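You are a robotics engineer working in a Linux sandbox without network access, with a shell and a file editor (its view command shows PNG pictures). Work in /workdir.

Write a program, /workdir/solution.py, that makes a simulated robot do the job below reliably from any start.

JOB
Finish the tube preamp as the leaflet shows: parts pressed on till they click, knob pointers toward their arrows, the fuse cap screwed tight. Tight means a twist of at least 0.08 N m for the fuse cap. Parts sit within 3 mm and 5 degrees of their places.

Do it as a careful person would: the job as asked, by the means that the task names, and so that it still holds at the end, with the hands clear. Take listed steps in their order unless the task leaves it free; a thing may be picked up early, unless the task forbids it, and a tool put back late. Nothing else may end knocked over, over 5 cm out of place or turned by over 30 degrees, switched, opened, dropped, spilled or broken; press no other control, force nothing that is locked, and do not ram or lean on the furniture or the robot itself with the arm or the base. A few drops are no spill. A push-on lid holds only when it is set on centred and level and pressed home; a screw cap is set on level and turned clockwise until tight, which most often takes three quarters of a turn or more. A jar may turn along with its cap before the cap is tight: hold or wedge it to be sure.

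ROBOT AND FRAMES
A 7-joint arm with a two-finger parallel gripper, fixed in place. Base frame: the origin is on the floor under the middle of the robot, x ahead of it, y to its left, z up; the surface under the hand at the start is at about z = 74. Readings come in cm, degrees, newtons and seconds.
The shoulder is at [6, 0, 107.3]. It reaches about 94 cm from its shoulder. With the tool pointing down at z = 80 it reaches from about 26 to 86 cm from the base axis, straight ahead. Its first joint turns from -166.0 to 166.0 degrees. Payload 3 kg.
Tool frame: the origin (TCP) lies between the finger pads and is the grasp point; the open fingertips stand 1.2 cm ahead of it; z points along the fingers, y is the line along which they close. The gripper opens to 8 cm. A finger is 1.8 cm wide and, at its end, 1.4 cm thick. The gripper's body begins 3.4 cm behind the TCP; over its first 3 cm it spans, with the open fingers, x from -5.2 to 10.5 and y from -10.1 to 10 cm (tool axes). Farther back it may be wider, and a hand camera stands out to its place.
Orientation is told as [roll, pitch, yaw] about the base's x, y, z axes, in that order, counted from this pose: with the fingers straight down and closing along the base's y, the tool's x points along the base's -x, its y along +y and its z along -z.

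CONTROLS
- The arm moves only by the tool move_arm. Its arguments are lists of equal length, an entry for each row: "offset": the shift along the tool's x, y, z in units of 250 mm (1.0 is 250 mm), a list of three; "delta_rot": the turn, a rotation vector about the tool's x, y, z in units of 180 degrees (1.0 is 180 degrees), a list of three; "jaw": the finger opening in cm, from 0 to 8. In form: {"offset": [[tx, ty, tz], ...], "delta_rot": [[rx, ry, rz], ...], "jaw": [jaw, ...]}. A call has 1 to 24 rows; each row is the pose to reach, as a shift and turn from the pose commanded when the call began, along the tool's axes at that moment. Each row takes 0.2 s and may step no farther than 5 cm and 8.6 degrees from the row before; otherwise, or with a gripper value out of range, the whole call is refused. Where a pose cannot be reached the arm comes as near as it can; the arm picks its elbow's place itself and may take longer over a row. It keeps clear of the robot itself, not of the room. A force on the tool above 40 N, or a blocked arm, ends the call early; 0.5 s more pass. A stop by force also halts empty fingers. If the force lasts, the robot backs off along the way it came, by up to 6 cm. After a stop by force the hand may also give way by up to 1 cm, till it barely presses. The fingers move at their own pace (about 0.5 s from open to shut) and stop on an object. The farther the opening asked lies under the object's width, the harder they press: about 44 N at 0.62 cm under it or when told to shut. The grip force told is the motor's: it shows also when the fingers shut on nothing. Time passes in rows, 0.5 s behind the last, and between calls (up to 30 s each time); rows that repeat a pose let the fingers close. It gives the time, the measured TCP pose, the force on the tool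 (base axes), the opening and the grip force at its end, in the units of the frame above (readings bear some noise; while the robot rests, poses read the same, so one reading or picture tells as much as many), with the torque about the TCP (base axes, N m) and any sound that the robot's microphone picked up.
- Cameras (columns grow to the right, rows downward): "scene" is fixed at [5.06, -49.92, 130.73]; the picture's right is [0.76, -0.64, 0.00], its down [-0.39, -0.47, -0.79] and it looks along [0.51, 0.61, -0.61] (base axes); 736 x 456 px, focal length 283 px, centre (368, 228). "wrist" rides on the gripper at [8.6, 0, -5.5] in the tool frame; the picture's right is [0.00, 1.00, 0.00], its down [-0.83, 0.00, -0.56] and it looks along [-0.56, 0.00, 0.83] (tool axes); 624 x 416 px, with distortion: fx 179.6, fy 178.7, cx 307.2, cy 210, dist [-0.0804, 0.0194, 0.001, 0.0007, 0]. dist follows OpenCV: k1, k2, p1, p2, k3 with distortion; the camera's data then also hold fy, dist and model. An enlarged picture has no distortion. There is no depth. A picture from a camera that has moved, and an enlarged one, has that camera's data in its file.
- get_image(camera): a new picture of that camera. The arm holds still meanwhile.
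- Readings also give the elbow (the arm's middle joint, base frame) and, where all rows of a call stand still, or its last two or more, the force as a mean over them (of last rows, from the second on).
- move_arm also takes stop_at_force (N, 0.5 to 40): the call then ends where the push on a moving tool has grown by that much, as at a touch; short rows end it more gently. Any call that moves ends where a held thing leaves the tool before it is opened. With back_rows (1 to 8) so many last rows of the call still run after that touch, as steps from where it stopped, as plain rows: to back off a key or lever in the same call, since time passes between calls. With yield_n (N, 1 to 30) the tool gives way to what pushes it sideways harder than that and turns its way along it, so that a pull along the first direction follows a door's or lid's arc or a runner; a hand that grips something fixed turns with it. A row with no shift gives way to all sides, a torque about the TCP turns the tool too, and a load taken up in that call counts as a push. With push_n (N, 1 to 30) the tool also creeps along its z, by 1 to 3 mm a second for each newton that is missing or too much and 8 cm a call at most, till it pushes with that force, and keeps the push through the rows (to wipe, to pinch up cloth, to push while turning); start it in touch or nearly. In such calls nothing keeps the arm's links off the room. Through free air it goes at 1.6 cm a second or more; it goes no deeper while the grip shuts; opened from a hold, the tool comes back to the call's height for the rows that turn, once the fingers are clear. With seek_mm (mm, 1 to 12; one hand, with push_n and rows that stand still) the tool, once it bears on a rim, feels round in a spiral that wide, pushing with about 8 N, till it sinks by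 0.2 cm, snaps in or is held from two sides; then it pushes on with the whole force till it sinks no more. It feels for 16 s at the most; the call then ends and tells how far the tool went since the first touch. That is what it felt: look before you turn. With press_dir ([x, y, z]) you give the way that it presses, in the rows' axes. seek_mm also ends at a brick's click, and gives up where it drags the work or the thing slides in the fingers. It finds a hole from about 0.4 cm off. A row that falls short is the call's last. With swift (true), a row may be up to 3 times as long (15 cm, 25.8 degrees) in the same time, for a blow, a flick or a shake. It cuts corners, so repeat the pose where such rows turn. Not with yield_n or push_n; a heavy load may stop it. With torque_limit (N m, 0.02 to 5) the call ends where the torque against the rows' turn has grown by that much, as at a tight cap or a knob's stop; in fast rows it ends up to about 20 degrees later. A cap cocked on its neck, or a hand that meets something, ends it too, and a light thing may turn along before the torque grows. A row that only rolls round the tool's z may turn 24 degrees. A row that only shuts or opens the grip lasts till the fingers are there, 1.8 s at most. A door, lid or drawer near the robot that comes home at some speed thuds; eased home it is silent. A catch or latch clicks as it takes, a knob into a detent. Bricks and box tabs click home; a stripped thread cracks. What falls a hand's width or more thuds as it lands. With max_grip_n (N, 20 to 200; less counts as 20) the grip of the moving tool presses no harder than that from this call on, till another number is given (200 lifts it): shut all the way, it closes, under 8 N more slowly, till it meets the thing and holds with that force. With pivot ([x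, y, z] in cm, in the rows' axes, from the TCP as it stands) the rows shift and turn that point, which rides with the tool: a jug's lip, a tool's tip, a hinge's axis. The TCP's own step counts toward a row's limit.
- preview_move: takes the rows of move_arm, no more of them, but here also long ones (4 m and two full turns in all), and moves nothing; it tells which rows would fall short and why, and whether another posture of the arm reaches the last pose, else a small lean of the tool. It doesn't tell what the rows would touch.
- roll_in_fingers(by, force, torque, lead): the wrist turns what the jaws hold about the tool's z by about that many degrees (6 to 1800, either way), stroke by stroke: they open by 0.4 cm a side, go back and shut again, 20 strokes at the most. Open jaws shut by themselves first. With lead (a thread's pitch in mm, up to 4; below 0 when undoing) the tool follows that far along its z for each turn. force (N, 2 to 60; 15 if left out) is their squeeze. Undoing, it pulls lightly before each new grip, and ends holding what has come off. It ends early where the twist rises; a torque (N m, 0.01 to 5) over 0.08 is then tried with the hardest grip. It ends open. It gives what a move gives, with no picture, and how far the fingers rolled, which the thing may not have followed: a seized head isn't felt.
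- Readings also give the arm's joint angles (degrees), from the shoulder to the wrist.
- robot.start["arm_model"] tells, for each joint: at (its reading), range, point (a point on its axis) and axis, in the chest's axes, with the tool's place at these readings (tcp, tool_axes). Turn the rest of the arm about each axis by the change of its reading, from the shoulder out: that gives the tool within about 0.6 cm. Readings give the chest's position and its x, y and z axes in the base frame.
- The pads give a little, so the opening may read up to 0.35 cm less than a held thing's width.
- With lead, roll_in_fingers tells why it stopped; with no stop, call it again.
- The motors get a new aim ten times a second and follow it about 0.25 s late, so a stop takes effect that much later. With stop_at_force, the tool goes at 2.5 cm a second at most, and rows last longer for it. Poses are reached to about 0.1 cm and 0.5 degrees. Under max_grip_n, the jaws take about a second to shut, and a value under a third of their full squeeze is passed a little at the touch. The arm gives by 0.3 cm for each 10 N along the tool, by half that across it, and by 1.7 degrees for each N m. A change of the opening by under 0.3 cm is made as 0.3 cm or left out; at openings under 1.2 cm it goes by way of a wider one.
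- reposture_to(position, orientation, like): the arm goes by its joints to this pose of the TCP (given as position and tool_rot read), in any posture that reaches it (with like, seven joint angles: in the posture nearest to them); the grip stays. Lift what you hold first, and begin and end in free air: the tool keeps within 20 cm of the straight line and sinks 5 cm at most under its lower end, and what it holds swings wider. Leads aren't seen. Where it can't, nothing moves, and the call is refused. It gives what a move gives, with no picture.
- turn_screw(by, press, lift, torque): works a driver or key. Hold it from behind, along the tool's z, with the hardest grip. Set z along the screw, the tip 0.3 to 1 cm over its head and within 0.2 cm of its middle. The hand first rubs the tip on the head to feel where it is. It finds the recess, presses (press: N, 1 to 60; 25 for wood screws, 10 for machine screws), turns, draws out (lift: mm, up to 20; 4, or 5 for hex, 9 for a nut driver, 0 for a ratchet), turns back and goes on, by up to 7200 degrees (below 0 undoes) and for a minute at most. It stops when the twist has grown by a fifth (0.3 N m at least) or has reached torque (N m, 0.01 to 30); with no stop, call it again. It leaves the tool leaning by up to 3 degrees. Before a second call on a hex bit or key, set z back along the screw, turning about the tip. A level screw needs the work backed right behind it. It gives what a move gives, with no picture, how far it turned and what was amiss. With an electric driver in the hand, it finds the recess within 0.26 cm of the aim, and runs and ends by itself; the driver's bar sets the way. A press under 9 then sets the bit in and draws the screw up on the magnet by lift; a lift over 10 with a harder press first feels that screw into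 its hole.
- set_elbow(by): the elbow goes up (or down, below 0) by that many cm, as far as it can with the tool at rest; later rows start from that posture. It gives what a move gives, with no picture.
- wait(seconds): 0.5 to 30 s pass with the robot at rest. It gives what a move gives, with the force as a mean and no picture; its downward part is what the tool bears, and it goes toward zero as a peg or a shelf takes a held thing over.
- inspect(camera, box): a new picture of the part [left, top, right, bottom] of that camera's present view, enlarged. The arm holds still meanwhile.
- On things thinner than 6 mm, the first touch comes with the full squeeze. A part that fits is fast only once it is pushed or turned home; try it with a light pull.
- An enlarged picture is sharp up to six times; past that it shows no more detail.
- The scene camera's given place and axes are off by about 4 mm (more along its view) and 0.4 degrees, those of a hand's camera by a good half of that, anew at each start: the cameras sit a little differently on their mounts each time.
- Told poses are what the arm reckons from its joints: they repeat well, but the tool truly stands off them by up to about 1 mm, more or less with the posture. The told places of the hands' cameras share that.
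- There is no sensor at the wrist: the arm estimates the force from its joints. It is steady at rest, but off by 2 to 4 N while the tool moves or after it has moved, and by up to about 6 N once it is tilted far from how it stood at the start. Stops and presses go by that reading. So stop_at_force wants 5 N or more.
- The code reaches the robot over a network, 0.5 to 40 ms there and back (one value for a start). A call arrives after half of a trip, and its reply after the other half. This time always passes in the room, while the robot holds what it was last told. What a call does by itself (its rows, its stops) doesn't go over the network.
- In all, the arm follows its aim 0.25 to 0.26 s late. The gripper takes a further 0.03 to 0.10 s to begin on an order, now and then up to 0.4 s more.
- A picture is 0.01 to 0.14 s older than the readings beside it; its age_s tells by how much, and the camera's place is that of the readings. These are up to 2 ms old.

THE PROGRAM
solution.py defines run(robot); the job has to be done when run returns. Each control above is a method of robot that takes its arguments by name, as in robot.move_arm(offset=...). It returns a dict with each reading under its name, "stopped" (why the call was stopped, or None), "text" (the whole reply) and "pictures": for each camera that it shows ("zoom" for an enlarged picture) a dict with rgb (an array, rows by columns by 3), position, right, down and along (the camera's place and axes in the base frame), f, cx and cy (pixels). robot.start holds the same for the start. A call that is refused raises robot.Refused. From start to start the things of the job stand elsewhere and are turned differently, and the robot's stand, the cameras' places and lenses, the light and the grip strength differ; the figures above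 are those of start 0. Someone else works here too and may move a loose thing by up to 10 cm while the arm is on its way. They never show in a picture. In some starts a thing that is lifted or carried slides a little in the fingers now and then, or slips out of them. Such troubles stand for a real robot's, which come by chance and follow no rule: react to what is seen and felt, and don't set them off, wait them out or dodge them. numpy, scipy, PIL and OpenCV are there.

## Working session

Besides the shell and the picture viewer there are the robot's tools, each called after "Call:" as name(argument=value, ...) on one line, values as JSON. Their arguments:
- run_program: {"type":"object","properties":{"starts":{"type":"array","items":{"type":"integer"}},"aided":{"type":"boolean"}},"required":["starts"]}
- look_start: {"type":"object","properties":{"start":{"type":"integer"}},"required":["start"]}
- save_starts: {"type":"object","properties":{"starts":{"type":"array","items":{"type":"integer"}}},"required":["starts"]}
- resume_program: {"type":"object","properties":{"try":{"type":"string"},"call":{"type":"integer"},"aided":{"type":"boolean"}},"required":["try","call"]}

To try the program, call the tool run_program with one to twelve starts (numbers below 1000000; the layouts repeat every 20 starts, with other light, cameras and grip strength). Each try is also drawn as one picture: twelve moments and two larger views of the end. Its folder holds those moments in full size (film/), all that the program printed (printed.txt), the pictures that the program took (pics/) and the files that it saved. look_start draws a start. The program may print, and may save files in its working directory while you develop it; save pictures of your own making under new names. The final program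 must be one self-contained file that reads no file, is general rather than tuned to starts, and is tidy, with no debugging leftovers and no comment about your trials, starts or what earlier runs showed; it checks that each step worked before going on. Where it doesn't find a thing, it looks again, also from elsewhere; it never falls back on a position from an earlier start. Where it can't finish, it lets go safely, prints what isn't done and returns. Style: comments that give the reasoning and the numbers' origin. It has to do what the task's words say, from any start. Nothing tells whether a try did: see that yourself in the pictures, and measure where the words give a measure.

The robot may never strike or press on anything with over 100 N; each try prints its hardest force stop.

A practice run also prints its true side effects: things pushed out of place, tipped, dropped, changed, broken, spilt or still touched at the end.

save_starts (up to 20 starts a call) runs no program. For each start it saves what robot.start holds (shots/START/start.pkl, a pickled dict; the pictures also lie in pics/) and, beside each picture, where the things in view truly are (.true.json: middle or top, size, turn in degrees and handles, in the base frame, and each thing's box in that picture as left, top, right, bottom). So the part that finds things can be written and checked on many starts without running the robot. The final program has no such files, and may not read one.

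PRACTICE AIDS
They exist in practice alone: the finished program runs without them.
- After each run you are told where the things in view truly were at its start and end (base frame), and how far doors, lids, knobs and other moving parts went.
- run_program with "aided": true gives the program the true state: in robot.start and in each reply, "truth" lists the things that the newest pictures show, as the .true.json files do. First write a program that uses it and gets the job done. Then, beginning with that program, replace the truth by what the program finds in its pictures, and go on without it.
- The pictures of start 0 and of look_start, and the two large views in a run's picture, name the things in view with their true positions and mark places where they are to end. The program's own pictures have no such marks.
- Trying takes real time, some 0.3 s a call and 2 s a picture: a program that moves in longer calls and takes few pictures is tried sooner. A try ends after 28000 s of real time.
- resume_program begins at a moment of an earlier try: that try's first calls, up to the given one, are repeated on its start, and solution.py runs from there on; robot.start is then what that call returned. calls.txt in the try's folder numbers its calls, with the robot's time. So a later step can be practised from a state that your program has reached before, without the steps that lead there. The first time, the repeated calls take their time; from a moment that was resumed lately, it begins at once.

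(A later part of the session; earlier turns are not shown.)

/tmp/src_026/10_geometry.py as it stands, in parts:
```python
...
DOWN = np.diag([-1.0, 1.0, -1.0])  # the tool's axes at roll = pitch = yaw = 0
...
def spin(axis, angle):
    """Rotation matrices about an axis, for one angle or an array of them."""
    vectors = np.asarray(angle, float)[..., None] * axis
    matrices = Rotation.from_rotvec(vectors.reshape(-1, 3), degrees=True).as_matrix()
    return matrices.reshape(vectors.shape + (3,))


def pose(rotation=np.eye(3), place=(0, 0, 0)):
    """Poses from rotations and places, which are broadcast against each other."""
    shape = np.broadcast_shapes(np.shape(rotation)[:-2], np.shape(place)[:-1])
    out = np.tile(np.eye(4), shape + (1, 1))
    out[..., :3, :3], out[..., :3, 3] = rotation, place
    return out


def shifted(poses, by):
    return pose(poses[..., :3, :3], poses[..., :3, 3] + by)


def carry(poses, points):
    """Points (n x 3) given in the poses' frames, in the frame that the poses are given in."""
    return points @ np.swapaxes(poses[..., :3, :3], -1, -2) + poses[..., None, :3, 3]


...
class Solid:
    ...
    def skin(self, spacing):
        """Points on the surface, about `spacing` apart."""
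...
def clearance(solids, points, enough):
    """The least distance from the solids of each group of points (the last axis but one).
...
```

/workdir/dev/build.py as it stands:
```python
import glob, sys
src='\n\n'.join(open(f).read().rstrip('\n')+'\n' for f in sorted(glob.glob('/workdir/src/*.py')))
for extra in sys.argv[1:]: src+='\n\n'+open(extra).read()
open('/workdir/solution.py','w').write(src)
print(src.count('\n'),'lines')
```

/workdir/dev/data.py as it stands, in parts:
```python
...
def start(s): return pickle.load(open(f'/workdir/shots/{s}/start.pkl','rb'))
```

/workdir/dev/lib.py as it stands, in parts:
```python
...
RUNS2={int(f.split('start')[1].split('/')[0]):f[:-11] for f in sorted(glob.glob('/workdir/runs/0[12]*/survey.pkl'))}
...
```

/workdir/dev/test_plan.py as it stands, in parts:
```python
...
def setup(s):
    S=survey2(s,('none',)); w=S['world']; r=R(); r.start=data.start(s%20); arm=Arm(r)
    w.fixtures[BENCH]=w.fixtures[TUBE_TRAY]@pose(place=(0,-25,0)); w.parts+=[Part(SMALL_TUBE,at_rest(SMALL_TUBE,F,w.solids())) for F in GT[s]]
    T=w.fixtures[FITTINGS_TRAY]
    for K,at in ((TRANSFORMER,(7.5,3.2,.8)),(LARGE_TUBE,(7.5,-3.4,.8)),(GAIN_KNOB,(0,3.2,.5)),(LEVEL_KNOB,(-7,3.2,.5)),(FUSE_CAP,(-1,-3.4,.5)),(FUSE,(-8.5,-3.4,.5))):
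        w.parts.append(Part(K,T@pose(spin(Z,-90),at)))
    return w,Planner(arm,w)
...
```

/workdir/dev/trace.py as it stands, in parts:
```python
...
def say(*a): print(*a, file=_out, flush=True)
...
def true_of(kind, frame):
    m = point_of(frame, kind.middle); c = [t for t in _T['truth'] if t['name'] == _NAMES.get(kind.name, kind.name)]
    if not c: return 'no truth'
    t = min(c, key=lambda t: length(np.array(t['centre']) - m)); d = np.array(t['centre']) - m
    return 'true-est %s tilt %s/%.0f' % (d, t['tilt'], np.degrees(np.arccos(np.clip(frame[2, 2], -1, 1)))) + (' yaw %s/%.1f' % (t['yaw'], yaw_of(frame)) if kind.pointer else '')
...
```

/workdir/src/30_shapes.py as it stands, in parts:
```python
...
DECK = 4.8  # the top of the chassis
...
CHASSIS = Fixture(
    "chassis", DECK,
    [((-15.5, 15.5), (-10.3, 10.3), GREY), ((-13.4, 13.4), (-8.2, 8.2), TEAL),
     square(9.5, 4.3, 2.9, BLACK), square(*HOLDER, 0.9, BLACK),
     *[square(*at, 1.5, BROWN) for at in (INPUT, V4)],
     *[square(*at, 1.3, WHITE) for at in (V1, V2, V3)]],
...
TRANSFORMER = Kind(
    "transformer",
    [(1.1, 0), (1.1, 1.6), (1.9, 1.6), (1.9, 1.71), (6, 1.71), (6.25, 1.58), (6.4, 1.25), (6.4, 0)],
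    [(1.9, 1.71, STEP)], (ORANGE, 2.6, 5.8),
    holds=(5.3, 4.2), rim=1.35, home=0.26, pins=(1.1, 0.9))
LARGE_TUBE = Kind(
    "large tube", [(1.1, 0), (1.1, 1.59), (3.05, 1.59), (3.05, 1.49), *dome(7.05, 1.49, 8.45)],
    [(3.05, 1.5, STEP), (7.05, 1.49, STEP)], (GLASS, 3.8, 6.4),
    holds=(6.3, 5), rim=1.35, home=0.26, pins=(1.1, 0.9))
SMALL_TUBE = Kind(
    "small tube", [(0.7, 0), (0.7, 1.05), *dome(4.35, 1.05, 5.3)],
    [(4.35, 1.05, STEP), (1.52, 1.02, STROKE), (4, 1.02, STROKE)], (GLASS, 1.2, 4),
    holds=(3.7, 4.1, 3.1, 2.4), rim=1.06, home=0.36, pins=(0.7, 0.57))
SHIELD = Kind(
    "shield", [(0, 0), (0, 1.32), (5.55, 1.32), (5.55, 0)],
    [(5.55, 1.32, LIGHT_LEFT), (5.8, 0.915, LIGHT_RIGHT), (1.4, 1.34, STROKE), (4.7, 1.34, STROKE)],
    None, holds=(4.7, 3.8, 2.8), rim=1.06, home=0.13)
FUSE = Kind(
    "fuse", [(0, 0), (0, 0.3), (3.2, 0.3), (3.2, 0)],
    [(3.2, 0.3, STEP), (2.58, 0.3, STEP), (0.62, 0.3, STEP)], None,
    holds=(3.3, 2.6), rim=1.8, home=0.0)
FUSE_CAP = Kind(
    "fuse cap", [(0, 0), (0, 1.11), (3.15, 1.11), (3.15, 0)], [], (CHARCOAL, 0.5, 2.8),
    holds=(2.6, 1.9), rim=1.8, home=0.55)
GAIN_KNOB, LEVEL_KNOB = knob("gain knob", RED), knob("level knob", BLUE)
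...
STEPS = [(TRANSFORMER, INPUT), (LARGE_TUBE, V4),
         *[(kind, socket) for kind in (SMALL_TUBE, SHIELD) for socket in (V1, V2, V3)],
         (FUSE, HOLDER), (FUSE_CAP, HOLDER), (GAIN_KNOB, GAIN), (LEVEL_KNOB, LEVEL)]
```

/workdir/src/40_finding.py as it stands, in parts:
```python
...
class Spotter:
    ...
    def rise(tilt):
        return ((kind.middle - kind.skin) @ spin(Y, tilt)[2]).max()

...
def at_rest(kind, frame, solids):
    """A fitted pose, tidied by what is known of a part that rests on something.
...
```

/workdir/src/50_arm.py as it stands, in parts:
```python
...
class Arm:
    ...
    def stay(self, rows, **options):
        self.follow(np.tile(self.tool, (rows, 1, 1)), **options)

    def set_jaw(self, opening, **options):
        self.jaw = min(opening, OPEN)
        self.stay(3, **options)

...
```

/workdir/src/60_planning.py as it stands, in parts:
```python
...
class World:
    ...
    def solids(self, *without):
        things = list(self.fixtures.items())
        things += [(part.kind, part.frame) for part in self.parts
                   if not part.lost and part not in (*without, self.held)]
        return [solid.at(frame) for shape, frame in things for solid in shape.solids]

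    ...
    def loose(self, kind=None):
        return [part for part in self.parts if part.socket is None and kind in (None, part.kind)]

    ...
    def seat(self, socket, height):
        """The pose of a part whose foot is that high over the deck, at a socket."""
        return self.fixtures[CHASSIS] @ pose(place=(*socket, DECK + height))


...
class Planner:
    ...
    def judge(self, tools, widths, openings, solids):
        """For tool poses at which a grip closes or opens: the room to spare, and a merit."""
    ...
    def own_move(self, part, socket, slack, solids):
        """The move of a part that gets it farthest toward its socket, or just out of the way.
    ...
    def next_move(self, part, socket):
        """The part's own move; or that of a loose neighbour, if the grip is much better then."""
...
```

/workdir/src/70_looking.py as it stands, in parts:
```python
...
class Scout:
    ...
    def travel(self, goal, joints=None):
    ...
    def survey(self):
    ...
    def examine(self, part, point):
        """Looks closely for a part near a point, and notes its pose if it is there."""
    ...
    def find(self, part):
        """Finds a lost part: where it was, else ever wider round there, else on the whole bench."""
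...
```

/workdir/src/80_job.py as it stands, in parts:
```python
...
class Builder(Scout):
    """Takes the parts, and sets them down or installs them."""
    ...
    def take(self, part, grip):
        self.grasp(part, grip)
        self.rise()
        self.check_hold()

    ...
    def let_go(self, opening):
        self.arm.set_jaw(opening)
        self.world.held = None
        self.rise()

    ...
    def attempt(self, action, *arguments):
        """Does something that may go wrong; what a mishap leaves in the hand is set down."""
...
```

```bash
cd /workdir
cat > dev/tr.sh <<'EOF'
#!/bin/bash
# short trace: only the events round trouble
grep -v "push_n\|in hand: width [0-9.]*  true\|goal \|stop_at_force': 7\|SET DOWN\|stock lost: \[\]" $1/trace.txt | uniq -f3 | grep -E -B${2:-2} -A${3:-6} "DROP|TROUBLE|SLID|NOT|END|Trace" | cut -c1-170
EOF
chmod +x dev/tr.sh; for s in 37 21; do echo == $s; dev/tr.sh runs/027_start$s 1 7; done
```

```text
== 37
    refit small tube True shift [ 0.04 -0.02  0.  ] turn 0.2 true-est [-0.05  0.    0.02] tilt 90/91
   DROP small tube [40.99, 45.01, 75.25] w 5.24
    identify 0.63 2 [39.62 44.79 75.05] true-est [-0.02  0.01  0.05] tilt 90/90
[c127 p31 t152]   examine small tube [41.07 45.02 75.05] True true-est [-0.02  0.01  0.04] tilt 90/90
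[c127 p31 t152] TAKE small tube [39.62 44.79 75.06] lean 65 tilt 25 short 0.81 open 3.71 room 0.31
    refit small tube True shift [ 0.   -0.01 -0.1 ] turn 0.2 true-est [-0.02  0.02  0.14] tilt 90/90
[c144 p32 t182] TAKE shield [63.49 34.8  77.26] lean 0 tilt 0 short 0.00 open 5.04 room 0.35
    refit shield True shift [-0.05  0.02 -0.  ] turn 0.0 true-est [ 0.06 -0.01 -0.06] tilt 0/0
[c164 p33 t224] TAKE small tube [57.59 32.53 75.6 ] ends tilt 25 short 0.89 open 7.22 room 0.19
--
    refit transformer True shift [ 0.03 -0.01  0.01] turn 0.0 true-est [ 0.01  0.   -0.11] tilt 0/0
   DROP transformer [71.39, -8.8, 87.04] w 0.0
[c267 p42 t395] TROUBLE the transformer slipped out of the fingers
    identify 0.64 2 [71.43 -8.72 78.02] true-est [ 0.07 -0.08 -0.12] tilt 0/1
[c277 p44 t402]   examine transformer [71.38 -8.73 79.9 ] True true-est [ 0.07 -0.08 -0.12] tilt 0/0
[c277 p44 t402] TAKE transformer [71.43 -8.72 78.02] lean 0 tilt 0 short 0.00 open 5.82 room 0.35
    refit transformer True shift [ 0.03 -0.02  0.  ] turn 0.0 true-est [ 0.04 -0.05 -0.13] tilt 0/0
[c286 p45 t418]  INSTALL (-7, 5.3)
[c308 p47 t446] TAKE large tube [ 71.47 -15.41  79.03] lean 0 tilt 0 short 0.00 open 5.58 room 0.35
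    refit large tube True shift [ 0.01  0.02 -0.  ] turn 0.0 true-est [ 0.01 -0.01 -0.13] tilt 0/0
--
[c375 p54 t539]  INSTALL (-4, 0)
   DROP small tube [58.1, 7.48, 91.86] w 0.0
[c380 p54 t548] TROUBLE the small tube slipped out of the fingers
    identify 0.19 2 [58.02  7.44 81.81] true-est [-2.92  4.46 -1.91] tilt 90/0
[c389 p56 t555]   examine small tube [58.1   7.48 82.25] False 
[c389 p56 t555]   scan [58.1   7.48 82.25] 14
    identify 0.59 2 [55.05 11.95 79.84] true-est [ 0.05 -0.05  0.06] tilt 90/90
[c413 p61 t587]   examine small tube [55.07 11.96 79.77] True true-est [ 0.05 -0.05  0.04] tilt 90/90
[c413 p61 t587] TAKE small tube [35.04 43.04 76.65] lean 0 tilt 0 short 0.00 open 3.50 room 0.35
    refit small tube True shift [-0.03 -0.03  0.  ] turn 0.0 true-est [-0.   -0.01 -0.05] tilt 0/0
[c423 p62 t604]  INSTALL (-4, 0)
[c443 p64 t631] TROUBLE no grip can be had on the small tube
[c443 p64 t631] TAKE small tube [55.05 11.95 79.86] ends tilt 12 short 0.85 open 5.94 room -0.28
    refit small tube True shift [-0.01 -0.    0.08] turn 0.3 true-est [ 0.07 -0.05 -0.05] tilt 90/90
[c463 p65 t692] END cpu 172
== 21
     . 132  {} [57.89, 21.49, 88.97] foot 88.19 F [-0.7, 1.1, 0.7] w 6.39  thud 
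   DROP small tube [57.9, 21.52, 88.97] w 0.0
     ! follow short the held thing left the tool [ 38.3  17.8 -15.7 125.5   7.7  36.6   7.6] miss [ -1.51 -10.38  -0.15] [ 0.27  0.97 19.6 ]
[c134 p31 t171] TROUBLE the small tube slipped out of the fingers
    identify 0.14 2 [57.13 24.   77.11] true-est [-3.33  8.1  -1.61] tilt 90/176
[c143 p33 t178]   examine small tube [57.92 21.52 77.45] False 
[c143 p33 t178]   scan [57.92 21.52 77.45] 14
    identify 0.47 2 [53.85 32.01 75.5 ] true-est [-0.05  0.09 -0.  ] tilt 90/93
    identify 0.50 3 [53.84 32.01 75.52] true-est [-0.04  0.09 -0.02] tilt 90/91
[c169 p39 t208]   examine small tube [53.92 32.06 75.52] True true-est [-0.04  0.09 -0.08] tilt 90/91
[c169 p39 t208] TAKE shield [32.45 74.32 77.28] lean 10 tilt 10 short 0.00 open 5.04 room 0.35
--
     . 200  {} [61.59, 35.4, 89.62] foot 87.81 F [0.4, 2.0, -0.4] w 6.43  thud 
   DROP small tube [61.59, 35.43, 89.62] w 0.0
     ! follow short the held thing left the tool [ 42.5  27.7  -9.8 111.   -3.6  31.3 -35. ] miss [ -5.7  -24.2   -0.56] [-6.32 11.63 81.85]
[c202 p41 t278] TROUBLE the small tube slipped out of the fingers
    identify 0.51 2 [59.58 35.11 75.51] true-est [-0.08  0.09  0.09] tilt 90/88
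[c211 p43 t285]   examine small tube [61.92 35.93 77.95] True true-est [-0.08  0.09 -0.  ] tilt 90/88
[c211 p43 t285] TAKE fuse cap [62.52 33.53 76.08] lean 30 tilt 30 short 0.00 open 4.62 room 0.09
    refit fuse cap True shift [ 0.08 -0.11 -0.  ] turn 0.0 true-est [-0.1   0.18  0.03] tilt 0/0
[c227 p44 t315] TAKE small tube [59.58 35.11 75.6 ] lean 96 tilt 11 short 0.88 open 3.10 room 0.20
    refit small tube True shift [ 0.02 -0.02 -0.17] turn 0.6 true-est [-0.11  0.11  0.17] tilt 90/89
    identify 0.46 2 [46.47 18.69 75.06] true-est [-0.07  0.11  0.04] tilt 90/88
--
    refit small tube True shift [ 0.01  0.04 -0.11] turn 0.4 true-est [-0.05  0.05  0.03] tilt 90/91
   DROP small tube [54.13, 25.45, 83.51] w 0.0
     ! follow short the held thing left the tool [ 43.5  23.6 -15.1 125.9  11.   34.8 -30.5] miss [ -6.24 -16.92  -0.08] [ -2.87  -2.82 140.63]
[c288 p50 t416] TROUBLE the small tube slipped out of the fingers
    identify 0.14 2 [56.74 24.56 75.72] true-est [-9.54 -2.36 -0.62] tilt 90/90
[c298 p52 t422]   examine small tube [54.18 25.55 77.45] False 
[c298 p52 t422]   scan [54.18 25.55 77.45] 14
    identify 0.52 2 [47.26 22.02 74.93] true-est [-0.06  0.18  0.17] tilt 90/90
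[c322 p57 t453]   examine small tube [47.25 22.13 75.  ] True true-est [-0.06  0.18  0.05] tilt 90/90
[c322 p57 t453] TAKE small tube [47.26 22.02 75.05] lean 104 tilt 15 short 0.79 open 3.84 room 0.35
    refit small tube True shift [ 0.05 -0.01  0.  ] turn 0.8 true-est [-0.11  0.19  0.05] tilt 90/89
--
[c441 p69 t626]  INSTALL (-10, 0)
   DROP small tube [31.15, 54.88, 84.14] w 1.96
[c461 p71 t667] TROUBLE the small tube did not go home
     . 466  {'stop_at_force': 10} [46.59, 18.43, 78.77] foot 75.04 F [-0.6, 1.7, 0.9] w 1.96 stopped in row 5: the force on the tool changed by as much as was asked; the 
     . 467  {'stop_at_force': 10} [46.57, 18.38, 78.76] foot 75.03 F [-0.7, 1.2, 0.2] w 1.96 stopped in row 2: the force on the tool changed by as much as was asked; the 
[c471 p71 t685] TAKE small tube [46.57 18.34 76.65] lean 0 tilt 0 short 0.00 open 4.50 room 0.35
    refit small tube True shift [0.45 0.09 0.  ] turn 0.0 true-est [-0.02  0.06 -0.05] tilt 0/0
[c481 p72 t701]  INSTALL (-10, 0)
[c498 p74 t723] TAKE small tube [12.89 52.48 76.65] lean 0 tilt 0 short 0.00 open 3.50 room 0.35
    refit small tube True shift [ 0.26 -0.05  0.  ] turn 0.0 true-est [-0.14  0.07 -0.05] tilt 0/0
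--
     . 566  {} [31.08, 54.97, 93.8] foot 89.09 F [-0.46, 1.91, -0.9] w 3.76  thud 
   DROP shield [31.07, 54.97, 93.81] w 0.0
[c568 p81 t827] TROUBLE the shield slipped out of the fingers
    identify 0.21 2 [33.19 55.83 80.12] true-est [-13.19  -0.73  -4.82] tilt 90/85
[c577 p83 t834]   examine shield [31.13 54.93 82.38] False 
[c577 p83 t834]   scan [31.13 54.93 82.38] 14
    identify 0.28 2 [28.19 42.74 75.58] true-est [-8.19 12.36 -0.28] tilt 90/84
    identify 0.24 3 [27.46 44.73 76.71] true-est [-7.46 10.37 -1.41] tilt 90/175
[c604 p89 t879]   examine shield [26.77 45.47 74.57] False 
    identify 0.40 2 [20.2  54.89 75.51] true-est [-0.2   0.21 -0.21] tilt 90/91
--
     . 743  {} [24.07, 61.71, 93.61] foot 88.93 F [-0.8, 2.1, -1.5] w 3.83  thud 
   DROP shield [24.09, 61.72, 93.6] w 0.0
     ! follow short the held thing left the tool [ 33.   35.8  47.7 101.4 -31.4  59.3  15.6] miss [ 7.11 -6.84  0.05] [  0.84  -2.54 -79.38]
[c745 p122 t1073] TROUBLE the shield slipped out of the fingers
    identify 0.63 2 [23.12 63.11 77.08] true-est [-0.12 -0.11  0.12] tilt 0/3
[c753 p124 t1080]   examine shield [24.12 61.7  78.07] True true-est [-0.12 -0.11 -0.07] tilt 0/0
[c753 p124 t1080] TAKE shield [23.12 63.11 77.27] lean 0 tilt 0 short 0.00 open 5.04 room 0.35
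    refit shield True shift [-0.04 -0.17 -0.  ] turn 0.0 true-est [-0.08  0.05 -0.07] tilt 0/0
[c762 p125 t1094]  INSTALL (-10, 0)
[c784 p127 t1127] TAKE shield [27.46 69.42 77.27] lean 0 tilt 0 short 0.00 open 5.04 room 0.35
    refit shield True shift [-0.04 -0.03 -0.  ] turn 0.0 true-est [-0.13  0.11 -0.07] tilt 0/0
[c793 p128 t1142]  INSTALL (-4, 0)
[c813 p130 t1191] TROUBLE the shield did not go home
     . 817  {'stop_at_force': 10} [7.25, 52.61, 80.11] foot 75.39 F [0.0, 3.4, -0.4] w 2.5 stopped in row 5: the force on the tool changed by as much as was asked; the co
     . 818  {'stop_at_force': 10} [7.2, 52.59, 80.11] foot 75.39 F [0.7, 2.9, -0.6] w 2.5 stopped in row 2: the force on the tool changed by as much as was asked; the com
[c822 p130 t1207] TAKE shield [ 7.2  52.56 76.78] lean 0 tilt 0 short 0.00 open 5.04 room 0.35
    refit shield True shift [ 0.04 -0.04 -0.  ] turn 0.0 true-est [-0.04  0.08 -0.07] tilt 0/0
[c831 p131 t1218]  INSTALL (-4, 0)
[c847 p133 t1241] TAKE shield [20.18 55.06 75.34] ends tilt 6 short 0.53 open 7.37 room 0.35
    refit shield True shift [-0.06  0.04 -0.05] turn 0.6 true-est [-0.13  0.    0.01] tilt 90/91
--
    refit shield True shift [-0.05  0.04 -0.06] turn 0.9 true-est [0.01 0.02 0.02] tilt 90/89
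   DROP shield [2.43, 47.64, 83.08] w 0.0
     ! follow short the held thing left the tool [ 77.6  27.1  24.  121.4 -34.1  65.7 -58.5] miss [ 1.28  4.91 -0.12] [16.52 36.96 14.03]
[c1027 p174 t1487] TROUBLE the shield slipped out of the fingers
    identify 0.34 2 [ 0.31 47.36 75.48] true-est [-0.21  0.04 -0.18] tilt 90/88
    identify 0.33 3 [ 0.21 47.37 75.33] true-est [-0.11  0.03 -0.03] tilt 90/89
[c1040 p177 t1499]   examine shield [ 1.6  46.87 77.58] False 
[c1040 p177 t1499]   scan [ 1.6  46.87 77.58] 14
    identify 0.47 2 [ 0.17 47.38 75.31] true-est [-0.07  0.02 -0.01] tilt 90/90
    identify 0.46 3 [ 0.18 47.37 75.31] true-est [-0.08  0.03 -0.01] tilt 90/90
[c1067 p183 t1541]   examine shield [ 0.32 47.37 75.39] True true-est [-0.08  0.03 -0.04] tilt 90/90
--
     . 1095  {} [4.46, 52.48, 93.66] foot 88.98 F [-0.02, 0.41, -1.66] w 3.83  thud 
   DROP shield [4.47, 52.48, 93.65] w 0.0
[c1097 p185 t1592] TROUBLE the shield slipped out of the fingers
    identify 0.43 2 [ 4.65 52.99 75.27] true-est [-0.15  0.01  0.03] tilt 90/90
    identify 0.46 3 [ 4.65 53.   75.28] true-est [-0.15 -0.    0.02] tilt 90/90
[c1110 p188 t1605]   examine shield [ 4.43 52.48 77.58] True true-est [-0.15 -0.   -0.03] tilt 90/90
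[c1110 p188 t1605] TAKE shield [ 4.65 53.   75.33] lean 66 tilt 24 short 0.62 open 4.49 room 0.35
    refit shield True shift [ 0.02  0.14 -0.12] turn 0.4 true-est [-0.18 -0.14  0.09] tilt 90/90
[c1127 p189 t1634] TAKE shield [ 4.43 52.52 76.78] lean 0 tilt 0 short 0.00 open 5.04 room 0.35
    refit shield True shift [-0.   -0.08 -0.01] turn 0.0 true-est [-0.03  0.06 -0.07] tilt 0/0
--
    refit fuse cap True shift [ 0.08  0.03 -0.  ] turn 0.0 true-est [-0.04  0.15  0.03] tilt 0/0
   DROP fuse cap [56.48, 11.17, 79.09] w 0.0
[c1195 p197 t1731] TROUBLE the fuse cap slipped out of the fingers
    identify 0.59 2 [56.49 11.12 75.54] true-est [0.01 0.08 0.06] tilt 0/178
[c1205 p199 t1739]   examine fuse cap [56.49 11.17 76.38] True true-est [ 0.01  0.08 -0.01] tilt 0/178
[c1205 p199 t1739] TROUBLE no grip can be had on the fuse cap
[c1206 p199 t1770] END cpu 338
```

```bash
cd /workdir; grep -B22 -A6 "did not go home" runs/027_start34/trace.txt | cut -c1-190; echo ======; grep -B16 -A22 "did not go home" runs/027_start26/trace.txt | cut -c1-190; echo =====;  grep -B14 -A18 "shield did not go home" runs/027_start21/trace.txt | cut -c1-190
```

```text
[c268 p48 t372]  INSTALL (-7, 5.3)
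    goal upright [50.86 16.96 79.06] room 0.35
    in hand: width 3.38  true-est [ 0.04 -0.14 -0.08] tilt 0/0
     . 281  {'push_n': 9} [50.96, 17.02, 84.42] foot 79.18 F [-0.84, 2.0, 2.57] w 3.38   
     . 282  {'push_n': 9} [50.96, 17.02, 84.42] foot 79.18 F [-1.19, 1.42, 7.62] w 3.38   
     . 283  {'push_n': 16} [50.98, 17.03, 84.41] foot 79.17 F [-3.44, -0.23, 14.69] w 3.38   
     . 284  {'push_n': 20} [50.99, 17.05, 84.4] foot 79.16 F [-4.69, -2.19, 19.12] w 3.38   
     . 285  {'push_n': 24} [50.98, 17.04, 84.39] foot 79.15 F [-3.92, -0.38, 22.78] w 3.38   
     . 286  {'push_n': 27} [50.95, 16.96, 84.27] foot 79.03 F [-1.8, -1.97, 25.29] w 3.38  snap 
[c290 p50 t403] TAKE large tube [ 71.55 -20.19  79.03] lean 0 tilt 0 short 0.00 open 5.58 room 0.35
    refit large tube True shift [-0.03 -0.06 -0.  ] turn 0.0 true-est [-0.02 -0.15 -0.12] tilt 0/0
[c299 p51 t416]  INSTALL (0, 5.3)
    goal upright [57.57 14.98 79.06] room 0.35
    in hand: width 2.85  true-est [ 0.11 -0.24 -0.1 ] tilt 1/0
   DROP large tube [57.57, 15.02, 86.97] w 2.83
     . 313  {'push_n': 9} [57.62, 15.04, 86.93] foot 80.67 F [-0.22, 0.27, 8.59] w 2.83   
     . 314  {'push_n': 9, 'seek_mm': 4} [57.55, 15.16, 86.81] foot 80.55 F [0.95, 0.77, 7.76] w 2.83 stopped in row 3: it sank and bears again, or is held from two sides; the commanded pose 
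     . 315  {'push_n': 9} [57.56, 15.16, 86.81] foot 80.55 F [-2.94, -0.78, 8.64] w 2.83   
     . 316  {'push_n': 9, 'seek_mm': 4} [57.55, 15.16, 86.81] foot 80.55 F [-0.85, 0.05, 7.42] w 2.83 stopped in row 3: it sank and bears again, or is held from two sides; the commanded pose
     . 317  {'push_n': 9} [57.56, 15.16, 86.81] foot 80.55 F [-3.68, -1.1, 9.01] w 2.83   
     . 318  {'push_n': 9, 'seek_mm': 4} [57.54, 15.16, 86.81] foot 80.55 F [0.83, 0.21, 6.64] w 2.83 stopped in row 3: it sank and bears again, or is held from two sides; the commanded pose 
     . 320  {} [57.53, 15.19, 90.1] foot 83.84 F [-1.4, 0.9, -0.2] w 2.83  pop 
[c320 p53 t460] TROUBLE the large tube did not go home
[c320 p53 t460]  SET DOWN
    goal upright [ 45.19 -34.04  74.  ] room 0.35
     . 325  {'stop_at_force': 10} [45.27, -33.97, 81.74] foot 75.48 F [-0.9, 1.5, 0.9] w 2.83 stopped in row 6: the force on the tool changed by as much as was asked; the commanded pos  
     . 326  {'stop_at_force': 10} [45.18, -34.01, 81.72] foot 75.46 F [-0.5, 1.4, -0.2] w 2.83 stopped in row 2: the force on the tool changed by as much as was asked; the commanded pos  
     . 327  {'stop_at_force': 7} [45.18, -34.01, 81.71] foot 75.45 F [-0.3, 1.3, 0.7] w 2.83 stopped in row 4: the force on the tool changed by as much as was asked; the commanded pos  
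[c330 p53 t477] TAKE large tube [ 45.22 -33.99  78.23] lean 0 tilt 0 short 0.00 open 4.58 room 0.35
======
     . 316  {'push_n': 9} [67.81, -10.26, 85.44] foot 79.17 F [-0.46, -1.87, 7.86] w 2.86   
     . 317  {'push_n': 16} [67.86, -10.28, 85.42] foot 79.15 F [-2.82, -0.88, 15.3] w 2.86   
     . 318  {'push_n': 20} [67.78, -10.32, 85.33] foot 79.06 F [-6.39, 0.0, 19.16] w 2.86  snap 
[c322 p51 t447] TAKE small tube [40.23 21.15 76.65] lean 0 tilt 0 short 0.00 open 4.50 room 0.35
    refit small tube True shift [-0.03  0.06  0.  ] turn 0.0 true-est [-0.   -0.11 -0.05] tilt 0/0
[c331 p52 t461]  INSTALL (-10, 0)
    goal upright [75.38 -1.91 79.16] room 0.35
    in hand: width 2.02  true-est [-0.    0.03  0.07] tilt 0/0
   DROP small tube [75.42, -1.83, 84.0] w 1.96
     . 345  {'push_n': 9} [75.46, -1.85, 83.97] foot 80.25 F [-1.19, -0.07, 7.6] w 1.96   
     . 346  {'push_n': 9, 'seek_mm': 4} [75.29, -2.04, 84.05] foot 80.33 F [0.04, 0.13, 8.98] w 1.96 stopped in row 3: it sank and bears again, or is held from two sides; the commanded pose 
     . 347  {'push_n': 9} [75.35, -2.03, 83.96] foot 80.24 F [-0.69, -0.61, 7.85] w 1.96   
     . 348  {'push_n': 9, 'seek_mm': 4} [75.19, -2.0, 84.04] foot 80.32 F [0.53, 0.63, 8.38] w 1.99 stopped in row 3: it sank and bears again, or is held from two sides; the commanded pose i
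     . 349  {'push_n': 9} [75.24, -2.01, 84.02] foot 80.30 F [0.98, 1.69, 8.01] w 1.99   
     . 350  {'push_n': 9, 'seek_mm': 4} [75.31, -1.91, 83.86] foot 80.14 F [1.28, 1.22, 9.01] w 1.99 stopped in row 3: it sank and bears again, or is held from two sides; the commanded pose 
     . 352  {} [75.3, -1.87, 86.82] foot 83.10 F [-0.8, 1.5, 1.7] w 1.99  pop 
[c352 p54 t502] TROUBLE the small tube did not go home
[c352 p54 t502]  SET DOWN
    goal upright [46.22 27.09 74.  ] room 0.35
     . 356  {'stop_at_force': 10} [46.27, 27.17, 78.74] foot 75.02 F [0.0, 0.1, 1.5] w 1.96 stopped in row 6: the force on the tool changed by as much as was asked; the commanded pos  
     . 357  {'stop_at_force': 10} [46.28, 27.15, 78.73] foot 75.01 F [-0.2, 0.2, 2.2] w 1.96 stopped in row 2: the force on the tool changed by as much as was asked; the commanded pos  
     . 358  {'stop_at_force': 7} [46.28, 27.14, 78.73] foot 75.01 F [-0.1, 0.1, 1.8] w 1.96 stopped in row 4: the force on the tool changed by as much as was asked; the commanded pos  
[c361 p54 t522] TAKE small tube [46.26 27.15 76.65] lean 0 tilt 0 short 0.00 open 4.50 room 0.35
    refit small tube True shift [-0.02  0.02  0.  ] turn 0.0 true-est [ 0.06 -0.07 -0.05] tilt 0/0
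[c370 p55 t534]  INSTALL (-10, 0)
    goal upright [75.38 -1.91 79.16] room 0.35
    in hand: width 2.02  true-est [-0.09  0.06 -0.01] tilt 0/0
     . 382  {'push_n': 9} [75.41, -1.95, 82.95] foot 79.25 F [1.01, -1.35, 3.69] w 2.02   
     . 383  {'push_n': 9} [75.41, -1.94, 82.95] foot 79.25 F [0.28, -1.51, 8.42] w 2.02   
     . 384  {'push_n': 16} [75.47, -1.91, 82.93] foot 79.23 F [-2.49, -1.22, 15.68] w 2.02   
     . 385  {'push_n': 20} [75.45, -1.96, 82.87] foot 79.17 F [-1.84, -1.67, 19.1] w 2.02  snap 
[c389 p57 t561] TAKE small tube [ 46.13 -46.84  76.65] lean 0 tilt 0 short 0.00 open 3.50 room 0.35
    refit small tube False shift [ 0.01 -0.07  0.  ] turn 0.0 true-est [-0.04  0.01 -0.05] tilt 0/0
    identify 0.37 2 [ 46.07 -46.96  76.71] true-est [ 0.03  0.06 -0.11] tilt 0/1
    identify 0.34 3 [ 46.12 -46.91  76.7 ] true-est [-0.02  0.01 -0.1 ] tilt 0/1
[c407 p61 t581]   examine small tube [ 46.13 -46.84  76.65] False 
[c407 p61 t581]   scan [ 46.13 -46.84  76.65] 14
    identify 0.38 2 [ 46.14 -46.95  76.7 ] true-est [-0.04  0.05 -0.1 ] tilt 0/1
    identify 0.35 3 [ 46.13 -46.94  76.7 ] true-est [-0.03  0.04 -0.1 ] tilt 0/0
=====
     . 779  {'push_n': 9} [30.96, 54.94, 83.74] foot 79.04 F [-0.46, -0.91, 7.39] w 2.64   
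     . 780  {'push_n': 16} [30.99, 54.9, 83.64] foot 78.94 F [-1.26, -4.11, 15.08] w 2.64  snap 
[c784 p127 t1127] TAKE shield [27.46 69.42 77.27] lean 0 tilt 0 short 0.00 open 5.04 room 0.35
    refit shield True shift [-0.04 -0.03 -0.  ] turn 0.0 true-est [-0.13  0.11 -0.07] tilt 0/0
[c793 p128 t1142]  INSTALL (-4, 0)
    goal upright [35.52 50.8  78.93] room 0.17
    in hand: width 2.57  true-est [-0.03  0.08 -1.39] tilt 1/0
     . 805  {'push_n': 9} [35.46, 50.86, 85.18] foot 80.46 F [-1.28, 1.06, 3.31] w 2.57   
     . 806  {'push_n': 9} [35.5, 50.9, 85.18] foot 80.46 F [-2.06, -0.45, 8.72] w 2.57   
     . 807  {'push_n': 9, 'seek_mm': 4} [35.57, 50.82, 85.18] foot 80.46 F [-1.09, -0.05, 7.31] w 2.57 stopped in row 3: it sank and bears again, or is held from two sides; the commanded pos
     . 808  {'push_n': 9} [35.61, 50.84, 85.15] foot 80.43 F [-1.51, 0.14, 8.27] w 2.57   
     . 809  {'push_n': 9, 'seek_mm': 4} [35.64, 50.76, 85.2] foot 80.48 F [-1.15, 0.48, 7.36] w 2.57 stopped in row 3: it sank and bears again, or is held from two sides; the commanded pose 
     . 810  {'push_n': 9} [35.67, 50.81, 85.16] foot 80.44 F [-1.94, 0.58, 8.17] w 2.57   
     . 811  {'push_n': 9, 'seek_mm': 4} [35.59, 50.8, 85.19] foot 80.47 F [-1.14, 1.75, 7.16] w 2.5  pop 
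[c813 p130 t1191] TROUBLE the shield did not go home
[c813 p130 t1191]  SET DOWN
    goal upright [ 7.21 52.52 74.  ] room 0.35
     . 817  {'stop_at_force': 10} [7.25, 52.61, 80.11] foot 75.39 F [0.0, 3.4, -0.4] w 2.5 stopped in row 5: the force on the tool changed by as much as was asked; the commanded pos  
     . 818  {'stop_at_force': 10} [7.2, 52.59, 80.11] foot 75.39 F [0.7, 2.9, -0.6] w 2.5 stopped in row 2: the force on the tool changed by as much as was asked; the commanded pos  
     . 819  {'stop_at_force': 7} [7.22, 52.56, 80.11] foot 75.39 F [0.2, 2.3, -0.1] w 2.5 stopped in row 4: the force on the tool changed by as much as was asked; the commanded pos  
[c822 p130 t1207] TAKE shield [ 7.2  52.56 76.78] lean 0 tilt 0 short 0.00 open 5.04 room 0.35
    refit shield True shift [ 0.04 -0.04 -0.  ] turn 0.0 true-est [-0.04  0.08 -0.07] tilt 0/0
[c831 p131 t1218]  INSTALL (-4, 0)
    goal upright [35.52 50.8  78.93] room 0.17
    in hand: width 2.57  true-est [0.02 0.09 0.04] tilt 0/0
     . 841  {'push_n': 9} [35.47, 50.86, 83.76] foot 79.05 F [-0.16, 0.77, 2.22] w 2.57   
     . 842  {'push_n': 9} [35.47, 50.87, 83.76] foot 79.05 F [-2.26, -1.33, 8.59] w 2.57   
     . 843  {'push_n': 16} [35.41, 50.8, 83.64] foot 78.93 F [-4.72, -3.71, 15.33] w 2.57  snap 
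[c847 p133 t1241] TAKE shield [20.18 55.06 75.34] ends tilt 6 short 0.53 open 7.37 room 0.35
    refit shield True shift [-0.06  0.04 -0.05] turn 0.6 true-est [-0.13  0.    0.01] tilt 90/91
[c856 p134 t1257]  SET DOWN
    goal lying [-1.2  55.39 75.32] room 0.35
     . 860  {'stop_at_force': 7} [1.56, 55.33, 75.87] foot 75.33 F [0.2, 1.8, 0.4] w 5.42 stopped in row 9: the force on the tool changed by as much as was asked; the commanded pos  
```

```bash
cd /workdir; grep -h "seek_mm" runs/027_start34/trace.txt | cut -c150-260 | head -4; cat > dev/test_deck.py <<'EOF'
exec(open('/workdir/dev/test_plan.py').read().split("def job")[0])
def scene(seed):
    rng=np.random.default_rng(seed); s=list(RUNS2)[seed%18]; w,P=setup(s)
    n=[2,3,4,5,6,7,8,9,10,11][seed%10]; kind,socket=STEPS[n]
    for K,so in STEPS[:n]:
        p=w.loose(K)[0]; p.frame=w.seat(so,K.home); p.socket=so
    part=w.loose(kind)[0]
    for p in w.loose(SMALL_TUBE):
        if p is not part: p.lost=True
    C=w.fixtures[CHASSIS]; sol=w.solids(part)
    while True:
        xy=np.array(socket)+rng.normal(0,5,2)
        if abs(xy[0])>13 or abs(xy[1])>8: continue
        R=spin(Z,rng.uniform(0,360))@spin(Y,90+kind.taper)
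        F=C@pose(R,np.r_[xy,DECK]-R@kind.middle*(1,1,0)-Z*(kind.skin@R[2]).min())
        if clearance(sol,carry(shifted(F,.02*Z),kind.skin),1)>0: break
    part.frame=at_rest(kind,F,sol)
    return w,P,part,socket,xy,s
def job(seed):
    w,P,part,socket,xy,s=scene(seed); t=time.time()
    m=P.next_move(part,socket)
    return seed,part.kind.name,socket,xy,None if m is None else m.grip.room,time.time()-t
if __name__=='__main__':
  cv2.setNumThreads(1)
  with mp.Pool(2) as pl: R=pl.map(job,range(int(sys.argv[1]),int(sys.argv[2])))
  for k in dict.fromkeys((r[1],r[2]) for r in R):
    Q=[r for r in R if (r[1],r[2])==k]
    print(k,len(Q),'none',[r[0] for r in Q if r[4] is None],'tight',[(r[0],round(float(r[4]),2)) for r in Q if r[4] is not None and r[4]<-.05])
  print(np.mean([r[5] for r in R]))
EOF
export OMP_NUM_THREADS=1; time python3 dev/test_deck.py 0 150
```

```text
 held from two sides; the commanded pose i snap 
s held from two sides; the commanded pose i  
 held from two sides; the commanded pose i  
('small tube', (-10, 0)) 15 none [] tight [(30, -0.05)]
('small tube', (-4, 0)) 15 none [] tight [(31, -0.2), (71, -0.24), (81, -0.25), (91, -0.27), (111, -0.2), (131, -0.24)]
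('small tube', (2, 0)) 15 none [52] tight []
('shield', (-10, 0)) 15 none [133] tight [(43, -0.21), (73, -0.29), (93, -0.07)]
('shield', (-4, 0)) 15 none [24] tight [(14, -0.26)]
('shield', (2, 0)) 15 none [] tight [(85, -0.24)]
('fuse', (9.5, -4)) 15 none [136] tight [(6, -0.11), (16, -0.27), (36, -0.14), (56, -0.18), (76, -0.08), (86, -0.15), (116, -0.18), (126, -0.15), (146, -0.16)]
('fuse cap', (9.5, -4)) 15 none [] tight []
('gain knob', (-8.5, -5)) 15 none [68, 148] tight []
('level knob', (-0.5, -5)) 15 none [59, 109, 139] tight []
4.841615640322368
real	6m25.888s
user	10m41.167s
sys	1m21.786s
```

```bash
cd /workdir; grep -v "push_n\|goal " runs/027_start34/trace.txt | grep -A26 "DROP fuse" | cut -c1-170; echo; grep -v "push_n\|goal " runs/027_start26/trace.txt | grep -A16 "DROP fuse" | cut -c1-170; grep -v "push_n\|goal " runs/027_start34/trace.txt | grep -A12 "DROP gain" | cut -c1-170
```

```text
   DROP fuse [64.02, 3.42, 84.45] w 0.0
[c568 p80 t818] TROUBLE the fuse slipped out of the fingers
    identify 0.74 2 [64.03  3.38 80.4 ] true-est [ 0.07 -0.18  0.  ] tilt 0/0
[c578 p82 t825]   examine fuse [64.06  3.27 81.2 ] True true-est [ 0.07 -0.18  0.  ] tilt 0/0
[c578 p82 t825] TAKE fuse [64.03  3.38 80.4 ] lean 0 tilt 0 short 0.00 open 3.00 room 0.20
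    refit fuse True shift [-0.07 -0.07 -0.  ] turn 0.0 true-est [ 0.14 -0.11  0.  ] tilt 0/0
[c587 p83 t840]  INSTALL (9.5, -4)
    in hand: width 0.5  true-est [-0.11 -0.08 -0.05] tilt 0/0
    refit fuse True shift [-0.03  0.02 -0.  ] turn 0.0 true-est [-0.02 -0.1   0.  ] tilt 0/0
[c607 p86 t861] TAKE fuse cap [ 63.   -20.25  76.07] lean 0 tilt 0 short 0.00 open 4.62 room 0.35
    refit fuse cap True shift [-0.03  0.1  -0.  ] turn 0.0 true-est [ 0.03 -0.25  0.03] tilt 0/0
[c617 p87 t879]  INSTALL (9.5, -4)
    in hand: width 2.2  true-est [-0.04 -0.16  0.06] tilt 0/0
     . 631 roll_in_fingers {'by': 700, 'force': 20, 'torque': 0.12, 'lead': 1.2} [63.96, 3.42, 81.96] foot 79.34 F [-0.01, 1.58, -0.85] w 3.5   (700.0, [-0.2, -0.17, 0.06
     . 632 roll_in_fingers {'by': 700, 'force': 20, 'torque': 0.12, 'lead': 1.2} [64.0, 3.38, 81.88] foot 79.26 F [-0.77, 1.34, -0.37] w 3.52 the twist at the wrist rose 
[c635 p89 t976] TAKE gain knob [ 63.94 -13.68  75.49] lean 0 tilt 0 short 0.00 open 5.30 room 0.35
    refit gain knob True shift [ 0.02  0.04 -0.  ] turn 0.1 true-est [ 0.04 -0.17  0.01] tilt 0/0 yaw -90.0/-89.7
   DROP gain knob [64.02, -13.66, 82.73] w 0.0
     ! follow short the held thing left the tool [ -5.8  29.6  -7.3 117.    5.9  33.8 -17.4] miss [-0.06  0.01  1.21] [-0.  -0.3 -0.1]
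[c646 p90 t991] TROUBLE the gain knob slipped out of the fingers
    identify 0.80 2 [ 63.91 -13.75  75.44] true-est [-0.01 -0.15  0.06] tilt 0/1 yaw -90.0/-0.0
[c655 p92 t998]   examine gain knob [ 63.93 -13.67  76.3 ] True true-est [ 0.01 -0.16  0.01] tilt 0/0 yaw -90.0/-89.7
[c655 p92 t998] TAKE gain knob [ 63.89 -13.74  75.49] lean 0 tilt 0 short 0.00 open 4.30 room 0.35
    refit gain knob True shift [-0.03  0.03 -0.  ] turn 0.1 true-est [ 0.04 -0.18  0.01] tilt 0/0 yaw -90.0/-89.6
[c664 p93 t1010]  INSTALL (-8.5, -5)
    in hand: width 2.05  true-est [ 0.06 -0.07  0.05] tilt 0/0 yaw -17.0/-16.3
    refit gain knob True shift [-0.08  0.04 -0.  ] turn 0.2 true-est [ 0.07 -0.04  0.  ] tilt 0/0 yaw -17.0/-16.6

   DROP fuse [55.75, -4.64, 86.37] w 0.0
[c724 p125 t970] TROUBLE the fuse slipped out of the fingers
    identify 0.72 2 [55.74 -4.64 80.39] true-est [-0.04  0.04  0.01] tilt 0/0
[c733 p127 t977]   examine fuse [55.65 -4.61 81.2 ] True true-est [-0.04  0.04 -0.  ] tilt 0/0
[c733 p127 t977] TAKE fuse [55.74 -4.64 80.4 ] lean 0 tilt 0 short 0.00 open 3.00 room 0.20
    refit fuse True shift [-0.01 -0.06 -0.  ] turn 0.0 true-est [-0.03  0.1   0.  ] tilt 0/0
[c742 p128 t990]  INSTALL (9.5, -4)
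    in hand: width 0.5  true-est [ 0.01 -0.04  0.01] tilt 0/0
    refit fuse True shift [-0.11 -0.01 -0.  ] turn 0.0 true-est [0.05 0.02 0.  ] tilt 0/0
[c759 p131 t1009] TAKE fuse cap [ 67.6  -34.61  76.07] lean 0 tilt 0 short 0.00 open 4.62 room 0.35
    refit fuse cap True shift [-0.02  0.03 -0.  ] turn 0.0 true-est [ 0.02 -0.02  0.03] tilt 0/0
[c768 p132 t1021]  INSTALL (9.5, -4)
    in hand: width 2.18  true-est [ 0.03 -0.06  0.01] tilt 0/0
     . 781 roll_in_fingers {'by': 700, 'force': 20, 'torque': 0.12, 'lead': 1.2} [55.69, -4.62, 82.07] foot 79.44 F [-0.68, 1.36, 0.48] w 3.5   (700.0, [0.02, -0.25, -0.0
     . 782 roll_in_fingers {'by': 700, 'force': 20, 'torque': 0.12, 'lead': 1.2} [55.69, -4.65, 81.98] foot 79.35 F [0.41, 1.86, 1.3] w 3.53 the twist at the wrist rose t
[c785 p134 t1123] TAKE gain knob [ 67.93 -27.96  75.49] lean 0 tilt 0 short 0.00 open 4.30 room 0.35
    refit gain knob True shift [-0.06 -0.01 -0.01] turn 0.2 true-est [ 0.03 -0.04  0.01] tilt 0/0 yaw -84.0/-84.2
   DROP gain knob [64.02, -13.66, 82.73] w 0.0
     ! follow short the held thing left the tool [ -5.8  29.6  -7.3 117.    5.9  33.8 -17.4] miss [-0.06  0.01  1.21] [-0.  -0.3 -0.1]
[c646 p90 t991] TROUBLE the gain knob slipped out of the fingers
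    identify 0.80 2 [ 63.91 -13.75  75.44] true-est [-0.01 -0.15  0.06] tilt 0/1 yaw -90.0/-0.0
[c655 p92 t998]   examine gain knob [ 63.93 -13.67  76.3 ] True true-est [ 0.01 -0.16  0.01] tilt 0/0 yaw -90.0/-89.7
[c655 p92 t998] TAKE gain knob [ 63.89 -13.74  75.49] lean 0 tilt 0 short 0.00 open 4.30 room 0.35
    refit gain knob True shift [-0.03  0.03 -0.  ] turn 0.1 true-est [ 0.04 -0.18  0.01] tilt 0/0 yaw -90.0/-89.6
[c664 p93 t1010]  INSTALL (-8.5, -5)
    in hand: width 2.05  true-est [ 0.06 -0.07  0.05] tilt 0/0 yaw -17.0/-16.3
    refit gain knob True shift [-0.08  0.04 -0.  ] turn 0.2 true-est [ 0.07 -0.04  0.  ] tilt 0/0 yaw -17.0/-16.6
[c684 p96 t1034] TAKE level knob [ 56.96 -13.73  75.5 ] lean 0 tilt 0 short 0.00 open 5.30 room 0.35
    refit level knob True shift [-0.02  0.08 -0.  ] turn 0.3 true-est [ 0.06 -0.15  0.01] tilt 0/0 yaw -90.0/-89.7
[c693 p97 t1048]  INSTALL (-0.5, -5)
```

```bash
cd /workdir; cat > dev/exp_scatter.py <<'EOF'
# ---- development only: topples parts on purpose and practises standing them up again
def _work(self):
    arm, world = self.arm, self.world
    dice = np.random.default_rng(int(abs(arm.robot.start['position'][0] * 100 + arm.optics['f'] * 1000)))
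    self.survey()
    for kind in _KINDS:
        part = world.loose(kind)[0]
        try:
            if part.lost: self.find(part)
            if not part.upright: continue
            move = self.planner.own_move(part, None, 0, world.solids(part))
            self.take(part, move.grip)
            rests = self.planner.rests(part, True); at = rests[dice.integers(len(rests))][:3, 3]
            for _ in range(30):
                R = spin(Z, dice.uniform(0, 360)) @ spin(Y, dice.uniform(40, 60)) @ DOWN
                T = pose(R, at + Z * (kind.height + 2.5))
                if self.planner.judge(T[None], kind.width, 6, world.solids(part))[0][0] > 0.2: break
            self.travel(T)
            part.frame = arm.tool @ world.in_hand; arm.set_jaw(7); arm.stay(5); world.held = None; self.rise(); part.lost = True
            say('   DROP', kind.name, at)
            for _ in range(4):
                if part.lost or not part.upright: self.attempt(self.advance, [part], None)
            if part.upright: self.examine(part, part.middle)
            say('RESULT', kind.name, part.upright, part.lost, true_of(kind, part.frame))
        except (GiveUp, Trouble) as e:
            say('RESULT', kind.name, 'gave up', e)
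            if world.held: self.let_go(7)
        if _T['t'] > 2000: break
_KINDS = [FUSE_CAP, GAIN_KNOB, FUSE, SHIELD, LARGE_TUBE, TRANSFORMER, LEVEL_KNOB, FUSE_CAP]
Builder.work = _work
EOF
python3 dev/build.py dev/trace.py dev/exp_scatter.py
```

```text
2076 lines
```

Call:
run_program(starts=[20,29], aided=true)

```text
start 20: the program ran to its end; ended at 1251 s after 858 calls; force stops 0; side effects: none; picture: runs/028_start20/film.png
truly, at the start (base frame, cm): preamp chassis middle [54.7, 12.7, 78.9], turned -78.0 degrees; small tube middle [66.7, 29.7, 75.9], turned -108.0 degrees; small tube middle [69.3, 52.0, 75.1], turned 136.0 degrees; small tube middle [74.4, 35.0, 75.8], turned -29.0 degrees; tube shield middle [56.5, 34.8, 77.2], turned -90.0 degrees; tube shield middle [63.5, 34.8, 77.2], turned -90.0 degrees; tube shield middle [70.5, 34.8, 77.2], turned -90.0 degrees; large tube middle [71.5, -15.4, 78.9], turned -90.0 degrees; plug-in transformer middle [71.5, -8.8, 77.9], turned -90.0 degrees; gain knob middle [64.0, -8.8, 75.5], turned -90.0 degrees; level knob middle [57.0, -8.8, 75.5], turned -90.0 degrees; fuse cap middle [63.0, -15.4, 76.1], turned -90.0 degrees; tube tray middle [64.0, 38.0, 74.9], turned -90.0 degrees
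truly, at the end (base frame, cm): preamp chassis middle [54.7, 12.7, 78.9], turned -78.0 degrees; small tube middle [66.7, 29.7, 75.9], turned -108.0 degrees; small tube middle [69.3, 52.0, 75.1], turned 136.0 degrees; small tube middle [74.4, 35.0, 75.8], turned -29.0 degrees; tube shield middle [35.0, 43.2, 78.8], turned -89.0 degrees; tube shield middle [63.5, 34.8, 77.2], turned -90.0 degrees; tube shield middle [70.5, 34.8, 77.2], turned -90.0 degrees; large tube middle [47.0, -29.0, 78.1], turned 8.0 degrees; plug-in transformer middle [40.9, -19.0, 77.1], turned -154.0 degrees; gain knob middle [34.9, 43.1, 75.2], turned 95.0 degrees; level knob middle [36.2, 11.9, 75.0], turned -118.0 degrees; fuse cap middle [40.7, 36.9, 75.1], turned 132.0 degrees; tube tray middle [64.0, 38.0, 74.9], turned -90.0 degrees
Trying again: the fingers did not get hold of the fuse.
Trying again: the fingers did not get hold of the fuse.
Trying again: the fingers did not get hold of the level knob.
Trying again: the fingers did not get hold of the level knob.
Trying again: the fingers did not get hold of the level knob.
Trying again: the fingers did not get hold of the level knob.
Not installed: transformer, large tube, small tube, small tube, small tube, shield, shield, shield, fuse, fuse cap, gain knob, level knob

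start 29: the program ran to its end; ended at 1485 s after 1071 calls; force stops 0; side effects: none; picture: runs/028_start29/film.png
truly, at the start (base frame, cm): preamp chassis middle [56.8, 7.3, 78.9], turned -21.0 degrees; small tube middle [54.7, 39.5, 75.9], turned -90.0 degrees; small tube middle [58.1, 46.8, 75.1], turned -80.0 degrees; small tube middle [73.8, 39.1, 75.9], turned -117.0 degrees; tube shield middle [56.5, 29.8, 77.2], turned -90.0 degrees; tube shield middle [63.5, 29.8, 77.2], turned -90.0 degrees; tube shield middle [70.5, 29.8, 77.2], turned -90.0 degrees; large tube middle [70.9, -20.5, 78.9], turned -92.0 degrees; plug-in transformer middle [71.1, -13.9, 77.9], turned -92.0 degrees; gain knob middle [63.6, -13.7, 75.5], turned -92.0 degrees; level knob middle [56.6, -13.5, 75.5], turned -92.0 degrees; fuse cap middle [62.4, -20.3, 76.1], turned -92.0 degrees; fittings tray middle [63.5, -16.9, 74.9], turned -92.0 degrees
truly, at the end (base frame, cm): 
Trying again: the fuse cap slipped out of the fingers.
Trying again: the hand did not get where it was sent.
Trying again: the arm cannot change its posture.
Trying again: the fingers did not get hold of the transformer.
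Not installed: transformer, large tube, small tube, small tube, small tube, shield, shield, shield, fuse, fuse cap, gain knob, level knob
```

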